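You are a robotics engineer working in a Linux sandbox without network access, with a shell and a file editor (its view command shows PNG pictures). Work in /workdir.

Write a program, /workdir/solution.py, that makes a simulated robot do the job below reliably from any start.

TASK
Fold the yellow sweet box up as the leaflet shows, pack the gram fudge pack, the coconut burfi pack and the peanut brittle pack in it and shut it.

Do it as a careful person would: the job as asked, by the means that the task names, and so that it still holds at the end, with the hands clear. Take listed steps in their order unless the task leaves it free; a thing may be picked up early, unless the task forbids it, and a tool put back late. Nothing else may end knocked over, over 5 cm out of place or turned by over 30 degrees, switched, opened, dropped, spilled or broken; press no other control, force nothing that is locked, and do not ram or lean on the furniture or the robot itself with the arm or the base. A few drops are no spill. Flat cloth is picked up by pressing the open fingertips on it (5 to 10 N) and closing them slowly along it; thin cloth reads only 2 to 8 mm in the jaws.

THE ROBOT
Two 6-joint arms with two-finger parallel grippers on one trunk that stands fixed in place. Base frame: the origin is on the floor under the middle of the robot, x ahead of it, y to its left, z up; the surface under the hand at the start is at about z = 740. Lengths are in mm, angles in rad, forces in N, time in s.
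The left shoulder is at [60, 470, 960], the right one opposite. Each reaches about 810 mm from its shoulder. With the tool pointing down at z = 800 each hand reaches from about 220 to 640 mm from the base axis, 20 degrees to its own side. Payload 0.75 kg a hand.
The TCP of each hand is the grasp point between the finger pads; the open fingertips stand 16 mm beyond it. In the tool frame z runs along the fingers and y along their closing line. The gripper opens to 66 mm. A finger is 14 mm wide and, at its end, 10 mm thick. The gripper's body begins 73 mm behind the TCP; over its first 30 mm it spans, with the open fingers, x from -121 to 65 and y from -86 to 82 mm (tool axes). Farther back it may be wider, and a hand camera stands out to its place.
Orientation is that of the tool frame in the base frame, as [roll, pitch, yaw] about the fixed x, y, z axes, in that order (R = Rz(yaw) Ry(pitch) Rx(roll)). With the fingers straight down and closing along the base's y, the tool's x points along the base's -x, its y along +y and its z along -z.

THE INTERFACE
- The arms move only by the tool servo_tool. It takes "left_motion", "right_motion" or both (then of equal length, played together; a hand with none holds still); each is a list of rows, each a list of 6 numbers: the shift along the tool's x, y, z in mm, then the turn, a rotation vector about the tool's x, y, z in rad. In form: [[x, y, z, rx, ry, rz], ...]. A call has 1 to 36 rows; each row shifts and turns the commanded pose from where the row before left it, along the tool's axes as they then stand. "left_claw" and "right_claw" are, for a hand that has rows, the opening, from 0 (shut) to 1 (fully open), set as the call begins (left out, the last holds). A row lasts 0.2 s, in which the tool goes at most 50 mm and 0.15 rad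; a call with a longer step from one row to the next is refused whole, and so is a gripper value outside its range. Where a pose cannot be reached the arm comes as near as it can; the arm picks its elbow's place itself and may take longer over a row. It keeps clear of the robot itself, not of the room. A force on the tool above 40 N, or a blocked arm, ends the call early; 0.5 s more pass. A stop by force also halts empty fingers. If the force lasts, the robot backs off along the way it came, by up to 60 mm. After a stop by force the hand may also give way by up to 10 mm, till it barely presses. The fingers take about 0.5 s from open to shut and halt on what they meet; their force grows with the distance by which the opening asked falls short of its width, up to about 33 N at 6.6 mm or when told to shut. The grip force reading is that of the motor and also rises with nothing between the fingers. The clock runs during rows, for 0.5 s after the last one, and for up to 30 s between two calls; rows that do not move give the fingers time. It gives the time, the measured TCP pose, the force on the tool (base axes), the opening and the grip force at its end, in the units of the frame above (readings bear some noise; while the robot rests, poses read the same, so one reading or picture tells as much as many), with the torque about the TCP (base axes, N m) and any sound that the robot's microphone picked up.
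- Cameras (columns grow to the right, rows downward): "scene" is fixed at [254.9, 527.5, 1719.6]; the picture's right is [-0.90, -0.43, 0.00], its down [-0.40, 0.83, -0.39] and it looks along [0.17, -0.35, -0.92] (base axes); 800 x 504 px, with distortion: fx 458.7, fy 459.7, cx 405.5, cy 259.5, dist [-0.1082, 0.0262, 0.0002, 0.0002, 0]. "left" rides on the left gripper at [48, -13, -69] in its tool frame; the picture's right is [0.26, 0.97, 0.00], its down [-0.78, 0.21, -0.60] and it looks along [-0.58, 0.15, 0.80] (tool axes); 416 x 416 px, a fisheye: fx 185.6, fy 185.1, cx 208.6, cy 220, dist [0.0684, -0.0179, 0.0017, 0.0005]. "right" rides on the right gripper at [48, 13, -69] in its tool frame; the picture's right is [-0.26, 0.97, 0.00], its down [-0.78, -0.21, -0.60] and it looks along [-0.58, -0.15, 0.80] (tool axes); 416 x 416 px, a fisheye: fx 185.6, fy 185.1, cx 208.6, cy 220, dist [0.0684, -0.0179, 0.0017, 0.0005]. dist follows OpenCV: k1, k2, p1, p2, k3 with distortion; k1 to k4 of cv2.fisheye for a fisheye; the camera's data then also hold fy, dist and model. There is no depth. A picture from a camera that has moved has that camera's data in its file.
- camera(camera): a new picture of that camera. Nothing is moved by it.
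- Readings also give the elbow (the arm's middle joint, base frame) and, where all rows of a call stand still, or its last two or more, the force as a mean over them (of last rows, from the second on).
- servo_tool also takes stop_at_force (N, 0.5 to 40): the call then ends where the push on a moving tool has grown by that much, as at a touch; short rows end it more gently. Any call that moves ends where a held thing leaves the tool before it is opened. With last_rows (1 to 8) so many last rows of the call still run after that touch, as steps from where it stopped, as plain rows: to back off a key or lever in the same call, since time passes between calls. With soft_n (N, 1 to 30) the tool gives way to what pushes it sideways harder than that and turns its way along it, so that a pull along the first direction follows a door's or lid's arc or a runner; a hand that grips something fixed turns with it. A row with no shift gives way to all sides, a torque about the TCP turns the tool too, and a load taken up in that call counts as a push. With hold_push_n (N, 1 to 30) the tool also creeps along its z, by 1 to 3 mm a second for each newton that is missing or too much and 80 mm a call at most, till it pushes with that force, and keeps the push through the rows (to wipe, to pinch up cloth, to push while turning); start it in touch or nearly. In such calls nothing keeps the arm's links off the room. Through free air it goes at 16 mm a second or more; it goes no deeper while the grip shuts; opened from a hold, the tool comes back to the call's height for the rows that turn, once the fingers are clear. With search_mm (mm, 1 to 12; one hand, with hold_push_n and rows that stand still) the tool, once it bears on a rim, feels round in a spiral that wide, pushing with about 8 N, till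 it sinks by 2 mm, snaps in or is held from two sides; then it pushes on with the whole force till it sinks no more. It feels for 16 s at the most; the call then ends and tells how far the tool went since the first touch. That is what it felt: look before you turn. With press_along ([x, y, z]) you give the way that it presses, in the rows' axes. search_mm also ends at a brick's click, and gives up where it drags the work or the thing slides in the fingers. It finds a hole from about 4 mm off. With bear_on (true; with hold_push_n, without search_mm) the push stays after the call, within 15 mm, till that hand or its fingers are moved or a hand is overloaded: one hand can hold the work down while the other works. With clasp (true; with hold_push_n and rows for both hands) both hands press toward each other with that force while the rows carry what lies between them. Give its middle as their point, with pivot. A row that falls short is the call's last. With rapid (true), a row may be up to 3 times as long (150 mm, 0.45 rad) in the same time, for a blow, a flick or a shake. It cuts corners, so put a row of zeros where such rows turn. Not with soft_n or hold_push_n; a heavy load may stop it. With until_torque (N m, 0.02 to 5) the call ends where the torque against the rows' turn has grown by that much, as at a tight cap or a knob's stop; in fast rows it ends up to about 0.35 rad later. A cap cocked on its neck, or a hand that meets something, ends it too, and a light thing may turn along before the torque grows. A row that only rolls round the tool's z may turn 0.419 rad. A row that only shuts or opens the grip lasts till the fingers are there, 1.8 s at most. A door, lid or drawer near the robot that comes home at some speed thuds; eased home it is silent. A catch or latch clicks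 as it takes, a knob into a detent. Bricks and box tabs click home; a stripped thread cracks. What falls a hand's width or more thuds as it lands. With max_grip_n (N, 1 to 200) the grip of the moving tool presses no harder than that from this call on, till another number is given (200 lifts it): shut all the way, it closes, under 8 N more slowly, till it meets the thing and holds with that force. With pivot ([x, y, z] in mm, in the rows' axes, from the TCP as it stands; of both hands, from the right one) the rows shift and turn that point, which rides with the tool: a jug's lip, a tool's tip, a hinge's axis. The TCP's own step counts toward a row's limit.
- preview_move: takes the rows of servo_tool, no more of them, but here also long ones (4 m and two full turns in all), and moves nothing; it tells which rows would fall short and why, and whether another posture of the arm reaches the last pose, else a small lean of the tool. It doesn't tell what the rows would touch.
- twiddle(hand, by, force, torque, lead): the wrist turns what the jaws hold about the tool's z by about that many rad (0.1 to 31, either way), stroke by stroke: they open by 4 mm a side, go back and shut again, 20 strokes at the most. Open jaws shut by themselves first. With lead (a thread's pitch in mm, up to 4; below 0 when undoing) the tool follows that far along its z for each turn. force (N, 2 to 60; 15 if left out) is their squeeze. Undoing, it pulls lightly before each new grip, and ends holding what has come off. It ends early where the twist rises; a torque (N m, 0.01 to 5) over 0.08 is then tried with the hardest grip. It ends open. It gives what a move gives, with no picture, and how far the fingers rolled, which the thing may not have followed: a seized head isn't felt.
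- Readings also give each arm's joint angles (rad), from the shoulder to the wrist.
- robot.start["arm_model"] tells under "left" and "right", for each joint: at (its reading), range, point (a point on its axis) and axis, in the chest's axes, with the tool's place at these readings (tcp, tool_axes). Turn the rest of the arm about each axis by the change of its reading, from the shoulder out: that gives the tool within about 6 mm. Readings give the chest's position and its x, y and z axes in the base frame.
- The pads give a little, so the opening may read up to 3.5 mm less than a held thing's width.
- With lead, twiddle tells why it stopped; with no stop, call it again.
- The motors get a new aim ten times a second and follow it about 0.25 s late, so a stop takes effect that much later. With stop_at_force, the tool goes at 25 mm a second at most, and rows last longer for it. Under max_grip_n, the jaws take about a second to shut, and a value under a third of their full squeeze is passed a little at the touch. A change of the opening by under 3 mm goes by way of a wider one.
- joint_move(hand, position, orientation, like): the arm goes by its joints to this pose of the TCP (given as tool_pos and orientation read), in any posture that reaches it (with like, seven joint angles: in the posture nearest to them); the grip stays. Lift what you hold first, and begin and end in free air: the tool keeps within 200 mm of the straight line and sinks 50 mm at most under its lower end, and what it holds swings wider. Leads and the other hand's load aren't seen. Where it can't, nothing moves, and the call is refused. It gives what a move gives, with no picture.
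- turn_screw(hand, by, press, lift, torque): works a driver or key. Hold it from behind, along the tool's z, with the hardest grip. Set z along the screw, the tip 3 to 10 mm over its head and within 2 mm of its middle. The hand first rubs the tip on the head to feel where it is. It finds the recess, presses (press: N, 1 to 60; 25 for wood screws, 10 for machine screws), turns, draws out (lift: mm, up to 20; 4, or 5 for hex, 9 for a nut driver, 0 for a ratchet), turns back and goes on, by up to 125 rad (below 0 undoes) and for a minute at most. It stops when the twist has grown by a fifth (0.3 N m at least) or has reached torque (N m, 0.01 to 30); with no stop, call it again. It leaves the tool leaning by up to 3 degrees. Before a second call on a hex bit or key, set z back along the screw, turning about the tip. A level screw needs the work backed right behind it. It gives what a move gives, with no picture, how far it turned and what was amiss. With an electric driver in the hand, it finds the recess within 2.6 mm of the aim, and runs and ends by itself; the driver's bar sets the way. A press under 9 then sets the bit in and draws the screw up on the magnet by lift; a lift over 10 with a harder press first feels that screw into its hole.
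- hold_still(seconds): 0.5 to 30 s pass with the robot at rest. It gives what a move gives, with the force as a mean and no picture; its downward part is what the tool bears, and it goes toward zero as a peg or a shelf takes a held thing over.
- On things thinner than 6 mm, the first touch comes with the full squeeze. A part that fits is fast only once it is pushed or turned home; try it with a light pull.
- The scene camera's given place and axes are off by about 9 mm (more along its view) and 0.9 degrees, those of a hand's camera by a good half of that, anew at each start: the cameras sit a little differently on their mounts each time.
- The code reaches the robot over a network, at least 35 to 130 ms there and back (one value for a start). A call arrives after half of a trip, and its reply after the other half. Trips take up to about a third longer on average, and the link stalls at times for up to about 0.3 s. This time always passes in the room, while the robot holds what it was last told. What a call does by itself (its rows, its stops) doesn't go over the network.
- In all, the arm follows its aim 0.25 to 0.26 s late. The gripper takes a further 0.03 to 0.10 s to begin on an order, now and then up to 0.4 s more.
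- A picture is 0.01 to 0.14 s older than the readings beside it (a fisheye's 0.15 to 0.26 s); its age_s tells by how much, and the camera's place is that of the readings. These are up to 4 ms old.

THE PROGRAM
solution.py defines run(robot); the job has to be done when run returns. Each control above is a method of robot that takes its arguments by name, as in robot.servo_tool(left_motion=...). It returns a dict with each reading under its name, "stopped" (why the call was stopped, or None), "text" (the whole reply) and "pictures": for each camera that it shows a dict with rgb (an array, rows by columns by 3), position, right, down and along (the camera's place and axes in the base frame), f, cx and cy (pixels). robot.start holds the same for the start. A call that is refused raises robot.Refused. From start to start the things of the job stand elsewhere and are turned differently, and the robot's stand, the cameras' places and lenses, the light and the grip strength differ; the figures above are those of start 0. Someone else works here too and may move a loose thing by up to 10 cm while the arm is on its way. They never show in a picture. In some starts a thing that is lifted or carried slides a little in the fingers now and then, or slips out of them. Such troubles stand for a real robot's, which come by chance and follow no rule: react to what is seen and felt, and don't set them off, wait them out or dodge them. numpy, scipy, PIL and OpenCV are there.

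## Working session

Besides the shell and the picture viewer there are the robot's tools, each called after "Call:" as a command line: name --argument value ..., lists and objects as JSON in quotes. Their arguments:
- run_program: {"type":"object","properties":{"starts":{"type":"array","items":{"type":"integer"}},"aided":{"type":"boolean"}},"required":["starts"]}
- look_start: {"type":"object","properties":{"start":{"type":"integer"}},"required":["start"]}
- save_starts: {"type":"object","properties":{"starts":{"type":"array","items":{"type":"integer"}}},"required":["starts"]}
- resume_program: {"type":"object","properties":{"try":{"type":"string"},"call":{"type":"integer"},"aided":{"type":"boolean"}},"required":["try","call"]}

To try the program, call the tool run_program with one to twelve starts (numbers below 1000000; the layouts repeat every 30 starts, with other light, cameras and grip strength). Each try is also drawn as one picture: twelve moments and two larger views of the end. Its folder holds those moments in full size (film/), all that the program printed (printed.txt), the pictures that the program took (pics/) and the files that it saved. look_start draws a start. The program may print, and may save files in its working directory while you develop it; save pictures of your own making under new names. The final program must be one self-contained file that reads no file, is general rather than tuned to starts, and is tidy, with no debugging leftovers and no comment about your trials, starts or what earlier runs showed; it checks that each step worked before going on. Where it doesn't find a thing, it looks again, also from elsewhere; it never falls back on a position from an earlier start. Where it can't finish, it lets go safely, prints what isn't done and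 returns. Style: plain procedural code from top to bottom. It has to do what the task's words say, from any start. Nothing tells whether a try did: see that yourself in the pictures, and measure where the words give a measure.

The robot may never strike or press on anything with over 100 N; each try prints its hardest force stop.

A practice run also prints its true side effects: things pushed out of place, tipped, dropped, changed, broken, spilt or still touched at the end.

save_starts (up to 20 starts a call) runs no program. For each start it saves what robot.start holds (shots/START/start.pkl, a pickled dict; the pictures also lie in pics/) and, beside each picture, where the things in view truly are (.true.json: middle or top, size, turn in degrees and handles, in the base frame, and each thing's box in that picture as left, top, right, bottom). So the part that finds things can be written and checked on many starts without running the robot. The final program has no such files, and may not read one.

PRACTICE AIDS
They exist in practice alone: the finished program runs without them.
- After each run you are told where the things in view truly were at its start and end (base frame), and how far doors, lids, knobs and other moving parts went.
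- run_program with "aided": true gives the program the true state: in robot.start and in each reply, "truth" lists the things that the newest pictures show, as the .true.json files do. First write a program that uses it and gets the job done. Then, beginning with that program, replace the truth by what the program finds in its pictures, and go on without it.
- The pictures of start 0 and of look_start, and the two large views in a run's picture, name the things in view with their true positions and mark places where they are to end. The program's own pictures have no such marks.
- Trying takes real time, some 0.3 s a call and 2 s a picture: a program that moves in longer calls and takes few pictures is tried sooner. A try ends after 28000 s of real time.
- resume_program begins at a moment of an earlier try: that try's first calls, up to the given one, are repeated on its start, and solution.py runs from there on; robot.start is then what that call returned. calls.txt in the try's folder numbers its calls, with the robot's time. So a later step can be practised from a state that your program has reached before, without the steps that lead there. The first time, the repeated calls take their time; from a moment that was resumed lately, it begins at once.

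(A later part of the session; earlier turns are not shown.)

```bash
cd /workdir; ls; wc -l src/*.py dev/*.py
```

```text
b
ck
dev
lastlog
pics
runs
shots
solution.py
src
start0
tmp
tr
  320 src/a_arm.py
  232 src/b_cam.py
   62 src/c_survey.py
   51 src/d_box.py
  265 src/f_fold.py
   48 dev/dry.py
   15 dev/e1.py
   19 dev/e10.py
   32 dev/e11.py
   24 dev/e12.py
   23 dev/e13.py
   26 dev/e14.py
   37 dev/e15.py
    9 dev/e16.py
   12 dev/e17.py
   18 dev/e2.py
   23 dev/e3.py
   24 dev/e4.py
   25 dev/e5.py
   21 dev/e6.py
   14 dev/e7.py
    7 dev/e8.py
   27 dev/e9.py
   95 dev/h.py
   96 dev/lib0.py
   23 dev/lib1.py
   15 dev/mont.py
   22 dev/off.py
   44 dev/p0.py
   94 dev/vis0.py
 1723 total
```

```bash
cd /workdir; cat src/a_arm.py
```

```text
"""Folds the yellow sweet box, packs the three sweet packs in it and shuts it.

Lengths are in mm. Poses are 4 x 4 matrices. The box frame has its origin in the
middle of the box's floor, x to the right and y toward the lid.
"""
import cv2
import numpy as np
from scipy.ndimage import map_coordinates
from scipy.optimize import least_squares
from scipy.spatial.transform import Rotation, Slerp

TABLE = 740.0
HANDS = ("left", "right")
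SIDE = {"left": -1.0, "right": 1.0}
UP = np.array([0.0, 0.0, 1.0])

UPPER_ARM, ELBOW_OFFSET, FOREARM, HAND_LENGTH = 300.0, 59.55, 300.0, 199.7
JOINT_LOW = np.array([-3.0, -1.8, 0.3, -3.0, 0.15, -3.0])
JOINT_HIGH = np.array([3.0, 1.18, 3.05, 3.0, 2.15, 3.0])
JOINT_STIFFNESS = np.array([43.0, 265.0, 227.0, 10.4, 37.0, 10.4])
JOINT_LAG = np.radians([0.15, 1.1, 0.27, 0.15, 0.22, 0.15])
TIP, PAD, OPENING = 16.0, 10.0, 66.0

world = {}


class Trouble(Exception):
    """A step did not work and cannot be put right."""


# ---------------------------------------------------------------- geometry

def unit(v):
    v = np.asarray(v, float)
    return v / np.linalg.norm(v)


def sind(degrees):
    return np.sin(np.radians(degrees))


def cosd(degrees):
    return np.cos(np.radians(degrees))


def wrap(degrees):
    return (degrees + 180.0) % 360.0 - 180.0


def rot_y(a):
    c, s = np.cos(a), np.sin(a)
    return np.array([[c, 0, s], [0, 1, 0], [-s, 0, c]])


def rot_z(a):
    c, s = np.cos(a), np.sin(a)
    return np.array([[c, -s, 0], [s, c, 0], [0, 0, 1]])


def rotation(vector):
    return cv2.Rodrigues(np.asarray(vector, float))[0]


def rotation_vector(matrix):
    return Rotation.from_matrix(matrix).as_rotvec()


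def pose(position=(0, 0, 0), axes=np.eye(3)):
    result = np.eye(4)
    result[:3, :3], result[:3, 3] = axes, position
    return result


def inverse(p):
    return pose(-p[:3, :3].T @ p[:3, 3], p[:3, :3].T)


def apply(p, points):
    return np.asarray(points, float) @ p[:3, :3].T + p[:3, 3]


def turn_about(point, axis, degrees):
    axes = rotation(unit(axis) * np.radians(degrees))
    return pose(point - axes @ np.asarray(point, float), axes)


def flat_pose(x, y, yaw, z=TABLE):
    return pose((x, y, z), rot_z(np.radians(yaw)))


def tool_axes(along, closing):
    z = unit(along)
    y = unit(closing - z * (np.asarray(closing, float) @ z))
    return np.column_stack([np.cross(y, z), y, z])


def leaning(heading, tilt):
    """The direction that points down, tilted toward a heading."""
    return np.array([cosd(heading) * sind(tilt), sind(heading) * sind(tilt), -cosd(tilt)])


def tool_at(point, axes, spot=(0, 0, TIP)):
    """The tool pose that puts a spot of the tool on a point."""
    return pose(np.asarray(point, float) - axes @ np.asarray(spot, float), axes)


def raised(p, height):
    return pose(UP * height) @ p


# ---------------------------------------------------------------- the arms

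def arm_points(hand, q):
    """The tool pose, the elbow and the wrist for these joint angles."""
    axes = rot_z(SIDE[hand] * q[0]) @ rot_y(q[1])
    elbow = world["shoulder"][hand] + axes @ [ELBOW_OFFSET, 0, UPPER_ARM]
    axes = axes @ rot_y(q[2])
    wrist = elbow + axes[:, 2] * FOREARM
    axes = axes @ rot_z(SIDE[hand] * q[3]) @ rot_y(q[4]) @ rot_z(SIDE[hand] * q[5])
    return pose(wrist + axes[:, 2] * HAND_LENGTH, axes), elbow, wrist


def forward(hand, q):
    return arm_points(hand, q)[0]


def joints_for(hand, p):
    """The joint angles for a tool pose; beyond reach, those of the stretched arm."""
    wrist = p[:3, 3] - p[:3, 2] * HAND_LENGTH - world["shoulder"][hand]
    upper, skew = np.hypot(ELBOW_OFFSET, UPPER_ARM), np.arctan2(ELBOW_OFFSET, UPPER_ARM)
    bend = np.arccos(np.clip((wrist @ wrist - upper ** 2 - FOREARM ** 2) / (2 * upper * FOREARM), -1, 1))
    heading = np.arctan2(wrist[1], wrist[0])
    lift = (np.arctan2(np.hypot(wrist[0], wrist[1]), wrist[2]) - skew
            - np.arctan2(FOREARM * np.sin(bend), upper + FOREARM * np.cos(bend)))
    m = (rot_z(heading) @ rot_y(lift + bend + skew)).T @ p[:3, :3]
    s = SIDE[hand]
    return np.array([s * heading, lift, bend + skew, s * np.arctan2(m[1, 2], m[0, 2]),
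                     np.arccos(np.clip(m[2, 2], -1, 1)), s * np.arctan2(m[2, 1], -m[2, 0])])


def room_in_joints(hand, poses):
    """How far (rad) the joints stay from their ends through these poses; below 0 they are out of reach."""
    q = np.array([joints_for(hand, p) for p in poses])
    if np.any(np.abs(np.diff(q, axis=0)) > np.pi):
        return -1.0
    return min((q - JOINT_LOW).min(), (JOINT_HIGH - q).min())


def jacobian(hand, q):
    """The tool's shift (m) and turn per joint angle."""
    here = forward(hand, q)
    columns = []
    for step in 1e-5 * np.eye(6):
        there = forward(hand, q + step)
        spin = there[:3, :3] @ here[:3, :3].T
        columns.append(np.r_[(there[:3, 3] - here[:3, 3]) / 1000, spin[2, 1], spin[0, 2], spin[1, 0]] / 1e-5)
    return np.array(columns).T


def read_pose(hand):
    reply = world["reply"]
    return pose(reply[hand + "_tool_pos"], Rotation.from_euler("xyz", reply[hand + "_orientation"]).as_matrix())


def read_joints(hand):
    coarse = np.delete(world["reply"][hand + "_joint angles"], 2)
    fine = joints_for(hand, read_pose(hand))
    return fine if np.abs(fine - coarse).max() < 0.02 else coarse


def true_joints(hand):
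    return read_joints(hand) + world["offset"][hand]


def true_pose(hand):
    return forward(hand, true_joints(hand))


def aimed_pose(hand):
    return forward(hand, world["aim"][hand])


def gap(hand):
    return world["reply"][hand + "_finger_gap"]


def friction_and_sag(hand, q):
    """How far each joint lags behind its command, and how far the weight pulls it."""
    tool, elbow, wrist = arm_points(hand, q)
    out = rot_z(SIDE[hand] * q[0])[:, 0]
    levers = (np.array([elbow, wrist, tool[:3, 3]]) - world["shoulder"][hand]) @ out
    load = levers @ [0.0092, 0.0092, 0.004]
    return JOINT_LAG, np.radians([0, 0.2 * load - 0.95, 0.1, 0, 0, 0])


def start_arms(robot):
    start = robot.start
    world.update(robot=robot, reply=start, sounds="", pinned={})
    world["shoulder"] = {h: np.array(start["arm_model"][h]["point"][1]) + [0, 0, 960] for h in HANDS}
    for key in ("offset", "lead", "trim"):
        world[key] = {h: np.zeros(6) for h in HANDS}
    world["push"] = {h: np.zeros(3) for h in HANDS}
    world["spot"] = {h: np.zeros(3) for h in HANDS}
    world["aim"] = {h: read_joints(h) for h in HANDS}
    world["command"] = {h: read_pose(h) for h in HANDS}


def between(a, b, count):
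    turns = Slerp([0, 1], Rotation.from_matrix([a[:3, :3], b[:3, :3]]))
    return [pose(a[:3, 3] + (b[:3, 3] - a[:3, 3]) * t, turns(t).as_matrix())
            for t in np.arange(1, count + 1) / count]


def steps_between(a, b, step, turn):
    angle = np.linalg.norm(rotation_vector(a[:3, :3].T @ b[:3, :3]))
    return max(1, int(np.ceil(max(np.linalg.norm(b[:3, 3] - a[:3, 3]) / step, angle / turn) - 1e-6)))


def joint_path(hand, poses, step=25.0, turn=0.1):
    """Joint angles along straight lines through the poses."""
    way = [aimed_pose(hand)]
    for goal in poses:
        way += between(way[-1], goal, steps_between(way[-1], goal, step, turn))
    if len(way) > 1 and room_in_joints(hand, way[1:]) < 0:
        raise Trouble(f"the {hand} arm cannot reach where it is needed")
    return [joints_for(hand, p) for p in way[1:]]


def spring_for(hand, q, force):
    """How far the joints give way when the hand presses with this force at its spot of contact."""
    lever = forward(hand, q)[:3, :3] @ world["spot"][hand] / 1000
    return jacobian(hand, q).T @ np.r_[force, np.cross(lever, force)] / JOINT_STIFFNESS


def command_for(hand, q):
    """The pose to command so that the soft joints come to q and press with the hand's push."""
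    lag, sag = friction_and_sag(hand, q)
    world["lead"][hand] = np.clip(world["lead"][hand] + 12 * (q - world["aim"][hand]), -lag, lag)
    world["aim"][hand] = q
    spring = spring_for(hand, q, world["push"][hand])
    return forward(hand, q - world["offset"][hand] + world["lead"][hand] + world["trim"][hand] + spring - sag)


def play(paths, grips=None, parts=1, **options):
    """Plays joint paths, one entry a row. Returns False if the robot stopped them early."""
    count = max(len(path) for path in paths.values())
    rows = {hand: [] for hand in paths}
    for i in range(count):
        goals = {h: command_for(h, path[min(i, len(path) - 1)]) for h, path in paths.items()}
        pieces = max(parts, *(steps_between(world["command"][h], goals[h], 48.0, 0.145) for h in paths))
        for hand in paths:
            for p in between(world["command"][hand], goals[hand], pieces):
                step = inverse(world["command"][hand]) @ p
                rows[hand].append(np.r_[step[:3, 3], rotation_vector(step[:3, :3])].tolist())
                world["command"][hand] = p
    for first in range(0, max(len(r) for r in rows.values()), 36):
        call = {hand + "_motion": rows[hand][first:first + 36] for hand in paths}
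        for hand, width in (grips or {}).items():
            call[hand + "_claw"] = float(np.clip(width / OPENING, 0, 1))
        world["reply"] = reply = world["robot"].servo_tool(**call, **options)
        world["sounds"] += str(reply.get("sound", ""))
        if reply["stopped"] or any("out of reach" in key for key in reply):
            for hand in paths:
                world["command"][hand] = read_pose(hand)
                world["aim"][hand] = true_joints(hand)
                world["lead"][hand], world["trim"][hand] = np.zeros(6), np.zeros(6)
                world["push"][hand] = np.zeros(3)
            return False
    return True


def move(hand, *poses, grip=None, step=25.0, turn=0.1, wait=0, **options):
    """Moves a hand along straight lines; the grip (mm) is set as the move begins."""
    path = joint_path(hand, poses, step, turn) or [world["aim"][hand]]
    return play({hand: path + [path[-1]] * wait}, None if grip is None else {hand: grip}, **options)


def set_grip(hand, width, wait=2, **options):
    return move(hand, grip=width, wait=wait, **options)


def press(hand, force, spot=None):
    """Leans the hand on what it touches with this force (N, base axes) at a spot of the tool."""
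    q, before = world["aim"][hand], world["push"][hand]
    if spot is not None:
        world["spot"][hand] = np.asarray(spot, float)
    change = np.asarray(force, float) - before
    world["lead"][hand] = np.clip(world["lead"][hand] + 6 * spring_for(hand, q, change), -JOINT_LAG, JOINT_LAG)
    world["push"][hand] = np.asarray(force, float)
    return play({hand: [q]}, parts=int(np.linalg.norm(change) / 4) + 2)


def settle(hand, tolerance=1.2, tries=3):
    """Trims the command until the hand, in free air, stands where it is aimed."""
    for _ in range(tries):
        q = world["aim"][hand]
        miss = q - true_joints(hand)
        effect = jacobian(hand, q) * miss
        if np.linalg.norm(effect[:3].sum(1)) * 1000 < tolerance and np.linalg.norm(effect[3:].sum(1)) < 0.008:
            return
        matters = np.maximum(np.linalg.norm(effect[:3], axis=0) * 1000, np.abs(miss) * 120) > 0.4 * tolerance
        lead = np.where(matters, np.sign(miss) * friction_and_sag(hand, q)[0], world["lead"][hand])
        onward = matters & (lead * world["lead"][hand] > 0)
        trim = world["trim"][hand] + np.where(onward, miss, np.where(matters, 0.5 * miss, 0))
        world["trim"][hand], world["lead"][hand] = np.clip(trim, -0.1, 0.1), lead
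        move(hand)


def swing_path(hand, goal):
    """A path that is straight in the joints."""
    if room_in_joints(hand, [goal]) < 0:
        raise Trouble(f"the {hand} arm cannot reach where it is needed")
    q, target = world["aim"][hand], joints_for(hand, goal)
    count = int(max(np.abs(target - q).max() / 0.11, np.linalg.norm(goal[:3, 3] - aimed_pose(hand)[:3, 3]) / 32)) + 1
    world["trim"][hand] = np.zeros(6)
    return [q + (target - q) * (i + 1) / count for i in range(count)]


def swing(hand, goal, grip=None):
    return play({hand: swing_path(hand, goal)}, None if grip is None else {hand: grip})
```

```bash
cd /workdir; cat src/d_box.py src/f_fold.py
```

```text
# ---------------------------------------------------------------- the box as a chain of panels

def side_panels(side, s):
    corners = {
        "outer": [(97, -62.2), (169.5, -62.2), (169.5, 62.2), (97, 62.2)],
        "top": [(169.5, -59), (175.3, -59), (175.3, 59), (169.5, 59)],
        "inner": [(175.3, -59), (245.7, -56), (245.7, 56), (175.3, 59)],
        "front ear": [(94.1, -131.7), (128, -129.5), (151.2, -114.5), (151.2, -66), (94.1, -63.5)],
        "back ear": [(94.1, 63.5), (151.2, 66), (151.2, 115), (128, 130), (94.1, 132)],
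        "wing": [(87.5, 137), (98, 137), (110, 141.5), (126.5, 153.5), (151.9, 185), (151.9, 226), (87.5, 249)]}
    parents = {"outer": "floor", "top": side + " outer", "inner": side + " top", "front ear": "front",
               "back ear": "back", "wing": "lid"}
    return {side + " " + name: (parents[name], (s * points[0][0], 0), (s, 0), np.array(points)[::s] * [s, 1])
            for name, points in corners.items()}


# name: parent, a point of the crease, the way the flat panel points from it, corners on the flat blank
PANELS = {
    "floor": (None, (0, 0), (1, 0), np.array([(-97, -61), (97, -61), (97, 61), (-97, 61)])),
    "front": ("floor", (0, -61), (0, -1), np.array([(-94.1, -133.2), (94.1, -133.2), (94.1, -61), (-94.1, -61)])),
    "back": ("floor", (0, 61), (0, 1), np.array([(-94.1, 61), (94.1, 61), (94.1, 133.8), (-94.1, 133.8)])),
    "lid": ("back", (0, 133.8), (0, 1), np.array([(-87.5, 133.8), (87.5, 133.8), (87.5, 253.6), (-87.5, 253.6)])),
    "tuck": ("lid", (0, 253.6), (0, 1), np.array([
        (-83.7, 253.6), (83.7, 253.6), (83.7, 300), (79.5, 310.5), (73.5, 316.5), (63, 321.2), (-63, 321.2),
        (-73.5, 316.5), (-79.5, 310.5), (-83.7, 300)])),
    **side_panels("left", -1), **side_panels("right", 1)}


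def panel_poses(box, folds):
    """For each panel, the pose that takes it from the flat blank to where it is."""
    poses = {"floor": box}
    for name, (parent, point, out, _) in PANELS.items():
        if parent:
            poses[name] = poses[parent] @ turn_about(np.r_[point, CARD / 2], (out[1], -out[0], 0), folds[name])
    return poses


def crease(name, along=0.0, **folds):
    """A frame on a crease: x the way the unfolded panel points, z to its inner side.

    It lies at the blank's coordinate along; folds replace the angles last seen."""
    parent, point, out, _ = PANELS[name]
    point, out = np.r_[point + along * np.abs(out[::-1]), CARD / 2], np.r_[out, 0.0]
    frame = pose(point, np.column_stack([out, np.cross(UP, out), UP]))
    return panel_poses(world["box"], {**world["fold"], **folds})[parent] @ frame


def folded(frame, degrees):
    return frame @ pose(axes=rot_y(-np.radians(degrees)))


# ---------------------------------------------------------------- basic moves

FLIP = pose(axes=rot_z(np.pi))


def flip_toward(p, direction):
    """Of the two ways to hold the jaws, the one with the hand's bulky side toward a direction of the box."""
    return FLIP if p[:3, 0] @ world["box"][:3, :3] @ direction > 0 else np.eye(4)


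def pause(seconds):
    world["reply"] = world["robot"].hold_still(seconds=seconds)


def set_down(hand, p, grip, force, spot=(0, 0, TIP)):
    """Brings the fingertips down on a flat surface and leans on it."""
    swing(hand, raised(p, 60), grip=grip)
    move(hand, raised(p, 6))
    settle(hand)
    move(hand, p, step=3)
    press(hand, -force * UP, spot)


def let_up(hand, height=60):
    press(hand, (0, 0, 0))
    move(hand, raised(aimed_pose(hand), height))


def pressing_pose(hand, point):
    """How a hand presses on a point: the left upright, the right slanting as far as its reach needs."""
    out = np.asarray(point)[:2] - world["shoulder"][hand][:2]
    if hand == "left":
        return tool_at(point, tool_axes(-UP, (-1, 0, 0)))
    heading = np.degrees(np.arctan2(out[1], out[0])) + np.interp(point[0], (290, 360), (20, 0))
    tilt = np.interp(np.linalg.norm(out), (630, 715), (28, 44))
    return tool_at(point, tool_axes(leaning(heading, tilt), leaning(heading + 90, 90)), (7, 0, TIP))


def pin(hand, spot, force, grip=0.0):
    """Pins a spot of the flat card to the table."""
    tip = (7 * (hand == "right"), 0, TIP)
    set_down(hand, pressing_pose(hand, apply(world["box"], (*spot, CARD))), grip, force, tip)
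    world["pinned"][hand] = np.r_[spot, apply(true_pose(hand), tip)[2] - TABLE]


def slide(hands, goal, force=6.0):
    """Slides the card under the pinning fingertips toward the goal."""
    def way(hand, boxes, lag=0):
        return [joints_for(hand, pressing_pose(hand, apply(box, world["pinned"][hand]) + lag)) for box in boxes]

    def touched(hand):
        return apply(true_pose(hand), world["spot"][hand])

    boxes = between(world["box"], goal, steps_between(world["box"], goal, 8.0, 0.03))
    for hand in hands:
        shift = apply(goal, world["pinned"][hand]) - touched(hand)
        press(hand, force * (0.2 * shift / max(np.linalg.norm(shift), 40) - UP))
    play({hand: way(hand, boxes) for hand in hands})
    lags = {hand: (apply(goal, world["pinned"][hand]) - touched(hand)) * (1, 1, 0) for hand in hands}
    play({hand: way(hand, [goal] * 4, lags[hand]) for hand in hands})
    for hand in hands:
        world["push"][hand] = -force * UP
    play({hand: way(hand, [goal] * 3) for hand in hands})
    world["box"] = goal


def viewpoint(x, y):
    """The left hand upright over a point of the box, given as if its left side faced the left."""
    s = facing()
    return world["box"] @ tool_at((s * x, y, 170), tool_axes(-UP, (0, -s, 0)))


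def facing():
    """1 while the box's lid is away from the robot, -1 when the box is turned round."""
    return 1.0 if world["box"][0, 1] > 0 else -1.0


def stand_by():
    swing("left", viewpoint(-110, -50), grip=OPENING)


def look_round(y=0.0):
    pictures = []
    for p in (viewpoint(50, y - 90), viewpoint(-110, y - 50)):
        swing("left", p, grip=OPENING)
        pictures.append(look("left"))
    return pictures


def lift_edge(hand, name, along, length, bulk, top=42, push=4.0):
    """Lifts a flat panel: the shut fingers push against its edge, which clings to them as they rise."""
    frame = crease(name, along)
    axes = tool_axes(-UP, (1, 0, 0))
    flip = flip_toward(frame @ pose(axes=axes), bulk)

    def finger(x, z):
        return frame @ tool_at((x, 0, z - CARD / 2), axes, (0, -PAD, TIP)) @ flip

    set_down(hand, finger(length + 6, 0.3), 0, 2)
    press(hand, -2 * UP - push * frame[:3, 0])
    move(hand, finger(length - 2, 0.3), step=2)
    world["push"][hand] = -push * frame[:3, 0]
    move(hand, *[finger((length - 2) * cosd(a), (length - 2) * sind(a)) for a in range(2, top + 1, 2)])
    world["push"][hand] = np.zeros(3)
    pause(3)
    move(hand, finger(length + 15, length * sind(top)), step=10)
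    return finger


def wing_grasp(wall, lid, wing):
    frame = folded(crease("left wing", 174, back=wall, lid=lid), wing)
    return frame @ tool_at((32, 0, 0), tool_axes((-cosd(20), sind(20), 0), UP), (0, 0, 7))


def bend_back(start, stages):
    """Takes the left wing in the jaws and leads back wall, lid and wing through stages: their angles and a wait."""
    aside = apply(world["box"], (-185, 20, 160))
    swing("left", pose(aside, wing_grasp(*start)[:3, :3]), grip=46)
    move("left", wing_grasp(*start) @ pose((0, 0, -75)), wing_grasp(*start) @ pose((0, 0, -50)))
    settle("left")
    move("left", wing_grasp(*start), step=8)
    set_grip("left", 0)
    log("shut", gap("left"), miss("left"))
    for *goal, wait in stages:
        move("left", *[wing_grasp(*turns) for turns in np.linspace(start, goal, 12)[1:]])
        if wait:
            press("left", -2 * UP, (0, 0, 7))
            pause(wait); log(miss("left"), gap("left"), angles())
        world["push"]["left"] = np.zeros(3)
        start = goal
    set_grip("left", 46)
    clear = aimed_pose("left") @ pose((0, 0, -75))
    move("left", clear, pose(aside, clear[:3, :3]))
    stand_by()


def raise_back_wall():
    lift_edge("left", "left wing", 205, 64.4, (0, 1, 0))
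    move("left", raised(aimed_pose("left"), 100))
    observe(200)
    bend_back((0, 0, 52), [(45, 0, 40, 0), (90, -10, 15, 0), (155, -15, -30, 10), (87, -3, -15, 0)])


def overfold_back_wall(peak):
    """Folds the back wall well over and holds it there, so that it springs back to upright."""
    start = [world["fold"][name] for name in ("back", "lid", "left wing")]
    bend_back(start, [(peak, -15, -30, 10), (90, -38, 0, 8), (88, -18, -5, 0)])


def raise_front_wall(peak):
    finger = lift_edge("left", "front", 35, 72.2, (-1, 0, 0))
    move("left", raised(aimed_pose("left"), 100))
    observe(front=20)
    now = world["fold"]["front"]

    def behind(a, radius=55):
        """The finger's lower corner touches the outside of the wall."""
        return finger(radius * cosd(a) + CARD / 2, radius * sind(a))

    swing("left", finger(85, 110), grip=0)
    move("left", finger(85, 40), finger(85, 6), step=12)
    path = [finger(72 * cosd(a), 72 * sind(a) - 16) for a in np.arange(max(now, 18), 80, 5)]
    path += [behind(a) for a in np.arange(85, peak, 5)] + [behind(peak)]
    move("left", *path, step=8); log(miss("left"), angles())
    pause(10)
    move("left", *[behind(a) for a in np.arange(peak, 75, -10)], finger(30, 100))
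    stand_by()


def near_side():
    return "left" if facing() > 0 else "right"


def fold_ear(wall):
    """Pushes an ear of the front or back wall well into the box and holds it there."""
    name = f"{near_side()} {wall} ear"
    frame = crease(name, -99 if wall == "front" else 99)
    axes = world["box"][:3, :3] @ tool_axes(leaning(90 - 90 * facing(), 58), (0, facing(), 0))

    def behind(a, radius=42.0, away=11.0):
        return tool_at(apply(folded(frame, a), (radius, 0, -away)), axes)

    now = world["fold"][name]
    outside = pose(apply(world["box"], (-215 * facing(), 0, 110)), axes)
    swing("left", outside, grip=0)
    move("left", behind(min(now, 50), 80, 18))
    move("left", behind(now, 42, 18), *[behind(a, 42, np.interp(a, (60, 120), (11, 6))) for a in np.linspace(now, 150, 16)], step=10)
    pause(10); log(miss("left"), angles())
    move("left", *[behind(a, 42, 8) for a in (130, 110, 90, 70)], outside)
    stand_by()


def flap_point(outer, total, along_inner):
    """A point on the outside of the inner wall, in the frame of the side's crease."""
    def ray(a):
        return np.array([cosd(a), 0, sind(a)])
    return 72.5 * ray(outer) + 5.8 * ray((outer + total) / 2) + along_inner * ray(total) + CARD / 2 * ray(total - 90)


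def flap_angles():
    outer, top, inner = (world["fold"][f"{near_side()} {name}"] for name in ("outer", "top", "inner"))
    return outer, outer + top + inner


def lift_flap():
    lift_edge("left", near_side() + " top", -10, 76.2, (0, facing(), 0), top=56)
    move("left", raised(aimed_pose("left"), 80))


def curl_flap():
    """Pushes the lifted side flap up and over with the upright fingers."""
    frame = crease(near_side() + " outer", -12)
    axes = tool_axes(-UP, (1, 0, 0))
    flip = flip_toward(frame @ pose(axes=axes), (0, facing(), 0))

    def finger(point):
        return frame @ tool_at(point, axes, (0, -PAD, TIP)) @ flip

    start = np.array(flap_angles())
    edge = flap_point(*start, 70.4)
    low = min(edge[2] - 5, 22)
    swing("left", finger(edge + (15, 0, 60)), grip=0)
    move("left", finger(edge + (15, 0, -low)))
    path = [flap_point(*a, 70.4) - (0, 0, low) if a[1] < 90 else flap_point(*a, 70.4 - low)
            for a in np.linspace(start, (42, 125), 16)]
    move("left", *map(finger, path), step=10)
    pause(8); log(miss("left"), angles())
    move("left", *map(finger, path[:5:-2]), finger(path[5] + (25, 0, 40)))
    stand_by()


def roll_side():
    """One finger pushes the inner wall over; the other meets the outer wall, and the jaws shut on both."""
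    frame = crease(near_side() + " outer", -12)
    flip = flip_toward(frame @ pose(axes=tool_axes(-UP, (1, 0, 0))), (0, -1, 0))
    inward = -frame[:3, 0]

    def fork(total, outer=90.0):
        """The tool pose and opening that put the first finger on the inner wall."""
        span = flap_point(90, max(total, 180), 43) - (CARD / 2, 0, 30)
        width, closing = np.linalg.norm(span), unit(span)
        axes = tool_axes(np.cross((0, -1, 0), closing) * -1, closing)
        stand_off = max(0, PAD * closing @ (-sind(total), 0, cosd(total)))
        touch = flap_point(outer, total, 43) + stand_off * np.array([sind(total), 0, -cosd(total)])
        return frame @ tool_at(touch, axes, (0, min(width, OPENING) / 2, TIP)) @ flip, min(width, OPENING)

    outer, total = flap_angles()
    over = [fork(t, o)[0] for t, o in np.linspace((total, outer), (180, 90), 18)]
    swing("left", pose(-30 * inward + 50 * UP) @ over[0], grip=OPENING)
    move("left", pose(-15 * inward) @ over[0])
    settle("left")
    move("left", *over[:9], step=8); log(miss("left"), angles())
    press("left", 1.0 * inward, (0, 0, TIP))
    move("left", *over[9:], step=8); log(miss("left"), angles())
    for total in range(190, 271, 10):
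        world["push"]["left"] = min(3.5, 1 + (total - 180) / 10) * inward
        p, width = fork(total)
        move("left", p, grip=width); log(total, miss("left"), gap("left"), angles())
    set_grip("left", 0); log(miss("left"), gap("left"), angles())
    press("left", (0, 0, 0))
    set_grip("left", 30)
    move("left", raised(aimed_pose("left"), 90))
    stand_by()
```

```bash
cd /workdir; cat src/b_cam.py src/c_survey.py
```

```text
# ---------------------------------------------------------------- cameras

def given_camera(picture):
    axes = np.column_stack([picture["right"], picture["down"], picture["along"]])
    return pose(picture["position"], Rotation.from_matrix(axes).as_matrix())


def project(picture, camera, points):
    q = (np.asarray(points, float) - camera[:3, 3]) @ camera[:3, :3]
    k = picture["dist"]
    if picture["model"] == "fisheye":
        radius = np.hypot(q[..., 0], q[..., 1]) + 1e-9
        t = np.minimum(np.arctan2(radius, q[..., 2]), 1.7)
        scale = t * (1 + t ** 2 * (k[0] + t ** 2 * (k[1] + t ** 2 * (k[2] + t ** 2 * k[3])))) / radius
        x, y = q[..., 0] * scale, q[..., 1] * scale
    else:
        depth = np.maximum(q[..., 2], 1e-3)
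        a, b = q[..., 0] / depth, q[..., 1] / depth
        r2 = np.minimum(a * a + b * b, 3.0)
        scale = 1 + r2 * (k[0] + r2 * (k[1] + r2 * k[4]))
        x = a * scale + 2 * k[2] * a * b + k[3] * (r2 + 2 * a * a)
        y = b * scale + k[2] * (r2 + 2 * b * b) + 2 * k[3] * a * b
    return np.stack([picture["f"] * x + picture["cx"], picture["fy"] * y + picture["cy"]], -1)


def sample(image, pixels):
    return map_coordinates(image, [pixels[..., 1], pixels[..., 0]], order=1)


def prepare(picture, name):
    """Adds to a picture what the searches need, and the arms' readings at that moment."""
    rgb = cv2.GaussianBlur(picture["rgb"].astype(np.float32), (0, 0), 0.7)
    return dict(picture, name=name, smooth=rgb, bright=rgb.max(-1),
                yellow=(rgb[..., 1] - rgb[..., 2]) / (rgb[..., 1] + rgb[..., 2] + 8),
                joints={h: read_joints(h) for h in HANDS}, gaps={h: gap(h) for h in HANDS})


def look(name):
    if name in HANDS:
        world["reply"] = world["robot"].hold_still(seconds=0.5)
    return prepare(world["robot"].camera(camera=name)["pictures"][name], name)


def camera_of(picture):
    name = picture["name"]
    if name == "scene":
        return world["mount"][name]
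    return forward(name, picture["joints"][name] + world["offset"][name]) @ world["mount"][name]


def nudged(p, change):
    return pose(p[:3, 3] + change[:3], rotation(change[3:6]) @ p[:3, :3])


def image_normals(picture, camera, points, tangents, outward):
    """The pixels of edge points and the edges' outward normals in the picture."""
    pixels = project(picture, camera, points)
    along = project(picture, camera, points + 0.5 * tangents) - pixels
    normals = np.stack([along[:, 1], -along[:, 0]], -1) / (np.linalg.norm(along, axis=1, keepdims=True) + 1e-9)
    sign = ((project(picture, camera, points + 0.5 * outward) - pixels) * normals).sum(1)
    return pixels, normals * np.where(sign < 0, -1, 1)[:, None]


def peaks(response, places):
    """The place and height of each row's maximum, and whether it is a true peak."""
    k = np.clip(response.argmax(1), 1, response.shape[1] - 2)
    a, b, c = (response[np.arange(len(k)), k + d] for d in (-1, 0, 1))
    shift = np.clip(0.5 * (a - c) / (a - 2 * b + c - 1e-9), -1, 1) * (places[1] - places[0])
    return places[k] + shift, b, (b >= a) & (b >= c) & (a > 0) & (c > 0)


def top_view(picture, xs, ys, height=TABLE):
    """The picture resampled on a level grid; rows follow xs and columns ys."""
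    grid = np.stack(np.meshgrid(xs, ys, [height], indexing="ij"), -1)[:, :, 0]
    pixels = project(picture, camera_of(picture), grid).astype(np.float32)
    return cv2.remap(picture["smooth"], pixels[..., 0], pixels[..., 1], cv2.INTER_LINEAR)


# ---------------------------------------------------------------- calibration

CARD = 1.6
HALF_OUTLINE = np.array([
    (10, -133.2), (94, -133.2), (94, -131.7), (128, -129.5), (151.2, -114.5), (151.2, -66), (151.5, -62.2),
    (169.5, -62.2), (169.5, -59), (245.7, -56), (245.7, -44), (247.6, -43), (247.6, -20), (245.7, -19),
    (245.7, 19), (247.6, 20), (247.6, 43), (245.7, 44), (245.7, 56), (169.5, 59), (169.5, 62.2), (151.5, 62.2),
    (151.2, 66), (151.2, 115), (128, 130), (98, 132), (98, 137), (110, 141.5), (126.5, 153.5), (151.9, 185),
    (151.9, 226), (87.5, 249), (87.5, 254), (83.7, 254), (83.7, 300), (79.5, 310.5), (73.5, 316.5), (63, 321.2),
    (0, 321.2)])
OUTLINE = np.vstack([HALF_OUTLINE, HALF_OUTLINE[-2::-1] * [-1, 1]])


def edge_samples(corners, spacing=6.0):
    """Points, tangents and outward normals along a counterclockwise chain of corners."""
    points, tangents = [], []
    for a, b in zip(corners[:-1], corners[1:]):
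        length = np.linalg.norm(b - a)
        count = max(1, int((length - 3) / spacing)) if length > 7 else 0
        for i in range(count):
            tangents.append(np.r_[(b - a) / length, 0])
            points.append(np.r_[a, 0] + tangents[-1] * (1.5 + (length - 3) * (i + 0.5) / count))
    points, tangents = np.reshape(points, (-1, 3)), np.reshape(tangents, (-1, 3))
    return points, tangents, np.cross(tangents, UP)


def outline_edges(picture, camera, box, reach):
    """Finds the flat blank's outline within reach (pixels) of where it is expected."""
    points, tangents, outward = edge_samples(OUTLINE)
    points = points + UP * CARD
    pixels, normals = image_normals(picture, camera, apply(box, points), tangents @ box[:3, :3].T,
                                    outward @ box[:3, :3].T)
    places = np.arange(-reach - 2, reach + 2.01, 0.5)
    scan = pixels[:, None] + normals[:, None] * places[:, None]
    yellow, bright = sample(picture["yellow"], scan), sample(picture["bright"], scan)
    alike = np.minimum(bright[:, :-4], bright[:, 4:]) > 0.5 * np.maximum(bright[:, :-4], bright[:, 4:])
    fall = (yellow[:, :-4] - yellow[:, 4:]) * (alike & (yellow[:, :-4] > 0.25) & (yellow[:, 4:] > 0.03))
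    shift, height, good = peaks(fall, places[2:-2])
    good &= height > 0.08
    return points[good], (pixels + normals * shift[:, None])[good], normals[good]


def edge_misses(picture, camera, points, pixels, normals):
    return ((project(picture, camera, points) - pixels) * normals).sum(1)


def camera_on_blank(picture, box, reaches):
    """The camera pose that best lays the blank's outline on the picture, and the edges found."""
    guess, change = camera_of(picture), np.zeros(6)
    scale = np.array([20, 20, 20, 0.07, 0.07, 0.07])
    for reach in reaches:
        points, pixels, normals = outline_edges(picture, nudged(guess, change * scale), box, reach)

        def misses(x):
            return np.r_[edge_misses(picture, nudged(guess, x * scale), apply(box, points), pixels, normals), x]

        change = least_squares(misses, change, loss="cauchy", f_scale=max(0.5, reach / 4)).x
    return (points, pixels, normals), np.abs(misses(change)[:-6])


def finger_edges(hand, opening):
    """Points, tangents and outward directions on the outline of the two fingertips."""
    points, tangents, outward = [], [], []
    for side in (-1, 1):
        far = side * SIDE[hand] > 0
        front, back = np.array([8.56, side * opening / 2, TIP]), np.array([-1.76, side * opening / 2, TIP])
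        inside = np.array([3, side * (opening / 2 + 2), 0])
        lines = [(front, unit(back - front), np.linspace(2, 8, 6)),
                 (back, np.array([-0.099 if far else -0.211, 0, -1]), np.linspace(2, 18, 10)),
                 (front, np.array([0.244 if far else 0.218, side * 0.35, -1]), np.linspace(2, 18, 10))]
        for origin, direction, places in lines:
            for t in places:
                points.append(origin + direction * t)
                tangents.append(direction)
                outward.append(unit(points[-1] - inside))
    return np.array(points), np.array(tangents), np.array(outward)


def find_fingers(picture, mount):
    """Finds the open fingertips in a hand's picture; they show how its camera sits."""
    points, tangents, outward = finger_edges(picture["name"], OPENING)
    normals = image_normals(picture, mount, points, tangents, outward)[1]
    red = picture["smooth"][..., 0]
    shifts = np.stack(np.meshgrid(*[np.arange(-13, 13.1)] * 3), -1).reshape(-1, 3)
    pixels = project(picture, mount, points - shifts[:, None])
    contrast = np.log((sample(red, pixels + 2 * normals) + 25) / (sample(red, pixels - 2 * normals) + 25))
    shift = shifts[np.clip(contrast, -0.5, 0.5).mean(1).argmax()]
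    for reach in (4, 2, 2):
        pixels, places = project(picture, mount, points - shift), np.arange(-reach - 1, reach + 1.01, 0.25)
        scan = sample(red, pixels[:, None] + normals[:, None] * places[:, None])
        rise = scan[:, 8:] - scan[:, :-8]
        weight = np.maximum(rise - 0.5 * rise.max(1, keepdims=True), 0) + 1e-9
        pixels = pixels + normals * ((weight * places[4:-4]).sum(1) / weight.sum(1))[:, None]
        good = rise.max(1) > 12
        shift = least_squares(lambda x: np.r_[edge_misses(picture, mount, points - x, pixels, normals) * good, x / 20],
                              shift, loss="cauchy", f_scale=0.5).x
    return shift, (points[good], pixels[good], normals[good])


def find_blank(pictures):
    """Searches the whole table for the flat blank. Returns x, y, yaw and a score up to 1."""
    cell = 4.0
    xs, ys = np.arange(-200, 1000, cell), np.arange(-450, 1000, cell)
    votes = np.zeros((len(xs), len(ys)), np.float32)
    for picture in pictures:
        rgb = top_view(picture, xs, ys)
        yellow = (rgb[..., 1] - rgb[..., 2]) / (rgb[..., 1] + rgb[..., 2] + 8)
        is_yellow = (yellow > 0.3) & (rgb[..., 1] > 0.68 * rgb[..., 0]) & (rgb[..., 1] < rgb[..., 0] * 1.05)
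        votes += np.where(is_yellow, 1, np.where(rgb.max(-1) > 70, -1, 0))
    votes, best, half = np.clip(votes, -1, 1), (0, 0, 0, -1), 88
    for yaw in range(-180, 180, 3):
        corners = OUTLINE @ rot_z(np.radians(yaw))[:2, :2].T / cell + half
        shape = cv2.fillPoly(np.zeros((2 * half + 1, 2 * half + 1), np.float32),
                             [np.round(corners[:, ::-1]).astype(np.int32)], 1)
        template = 2 * shape - cv2.dilate(shape, np.ones((9, 9)))
        scores = cv2.matchTemplate(votes, template, cv2.TM_CCORR) / shape.sum()
        row, column = np.unravel_index(scores.argmax(), scores.shape)
        best = max(best, (xs[row + half], ys[column + half], yaw, scores.max()), key=lambda b: b[3])
    return best


def calibrate(pictures, fingers):
    """Fits the joints' offsets, the cameras' mounts and the blank's place to pictures of the flat blank."""
    place, mounts = np.array(world["place"]), world["given"]
    scale = np.r_[[20, 20, 5], [0.035] * 12, ([5] * 3 + [0.007] * 3) * 2, [8] * 3 + [0.012] * 3]

    def adopt(x):
        x = x * scale
        world["place"] = place + x[:3]
        world["offset"] = {"left": x[3:9], "right": x[9:15]}
        world["mount"] = {name: nudged(mounts[name], x[i:i + 6])
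                          for name, i in (("left", 15), ("right", 21), ("scene", 27))}
        return flat_pose(*world["place"])

    def misses(x):
        box = adopt(x)
        parts = [edge_misses(p, camera_of(p), apply(box, e[0]), e[1], e[2]) for p, e in views]
        parts += [edge_misses(p, world["mount"][p["name"]], *e) for p, e in fingers]
        return np.concatenate(parts + [x])

    views = []
    for picture in pictures:
        edges, miss = camera_on_blank(picture, flat_pose(*place), (24, 16, 10, 6, 4, 2.5))
        if np.sum(miss < 0.7) > max(35, 0.6 * len(miss)):
            views.append((picture, edges))
    x = least_squares(misses, np.zeros(len(scale)), loss="soft_l1", max_nfev=25).x
    for reach in (4, 2):
        box = adopt(x)
        views = [(p, outline_edges(p, camera_of(p), box, reach)) for p in pictures]
        x = least_squares(misses, x, loss="cauchy", f_scale=0.6, max_nfev=15).x
    box = adopt(x)
    return [np.sum(np.abs(edge_misses(p, camera_of(p), apply(box, e[0]), e[1], e[2])) < 1) for p, e in views]


# ---------------------------------------------------------------- looking round

PARK = {"left": (250, 640, 980), "right": (330, -200, 980)}


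def downward(hand, position, roll=0.0):
    """The tool pose at a position with the fingers down and the wrist's roll in degrees."""
    out = np.asarray(position, float) - world["shoulder"][hand]
    return pose(position, tool_axes(-UP, rot_z(np.radians(roll)) @ np.cross(UP, out)))


def park(hand):
    swing(hand, downward(hand, PARK[hand]))


def survey_poses(hand, count):
    """Poses that differ widely in every joint and from which the hand's camera sees the blank."""
    middle = apply(flat_pose(*world["place"]), (0, 40, 0))
    low, high = {"left": ((290, -150, 110), (500, 170, 190)), "right": ((280, -330, 120), (450, -60, 190))}[hand]
    random, options = np.random.default_rng(0), []
    while len(options) < 150:
        position = random.uniform(low, high) + [0, middle[1], TABLE]
        along = leaning(random.uniform(0, 360), random.uniform(0, 40 if hand == "left" else 50))
        p = pose(position, tool_axes(along, leaning(random.uniform(0, 360), 90)))
        q = joints_for(hand, p)
        tool, _, wrist = arm_points(hand, q)
        camera = p @ world["mount"][hand]
        if (np.allclose(tool, p, atol=0.01) and np.all(q > JOINT_LOW + 0.1) and np.all(q < JOINT_HIGH - 0.1)
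                and q[4] > 0.3 and abs(q[3]) < 1.1 and abs(q[5]) < 1.9 and 230 < wrist[0] < 580
                and apply(p, (-121, 0, -100))[0] < 570 and unit(middle - camera[:3, 3]) @ camera[:3, 2] > 0.85):
            options.append(q)
    options, chosen = np.array(options), [world["aim"][hand]]
    spread = options.std(0)
    for _ in range(count):
        distances = np.linalg.norm((options[:, None] - np.array(chosen)) / spread, axis=2).min(1)
        chosen.append(options[distances.argmax()])
    return [forward(hand, q) for q in sorted(chosen[1:], key=lambda q: q[5])]


def survey():
    """Finds the blank, looks at it from many sides and so learns where hands and cameras truly are."""
    start = {name: prepare(picture, name) for name, picture in world["robot"].start["pictures"].items()}
    world["given"] = {h: inverse(read_pose(h)) @ given_camera(start[h]) for h in HANDS}
    world["given"]["scene"] = given_camera(start["scene"])
    world["mount"], fingers = dict(world["given"]), []
    for hand in HANDS:
        shift, edges = find_fingers(start[hand], world["given"][hand])
        world["mount"][hand] = pose(shift) @ world["given"][hand]
        fingers.append((start[hand], edges))
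    park("left")
    pictures = [look("scene"), start["left"]]
    *world["place"], score = find_blank(pictures)
    if score < 0.5:
        raise Trouble("the flat box was not found")
    for hand, count in (("left", 8), ("right", 6)):
        for p in survey_poses(hand, count):
            swing(hand, p)
            pictures.append(look(hand))
        park(hand)
    return calibrate(pictures, fingers)
```

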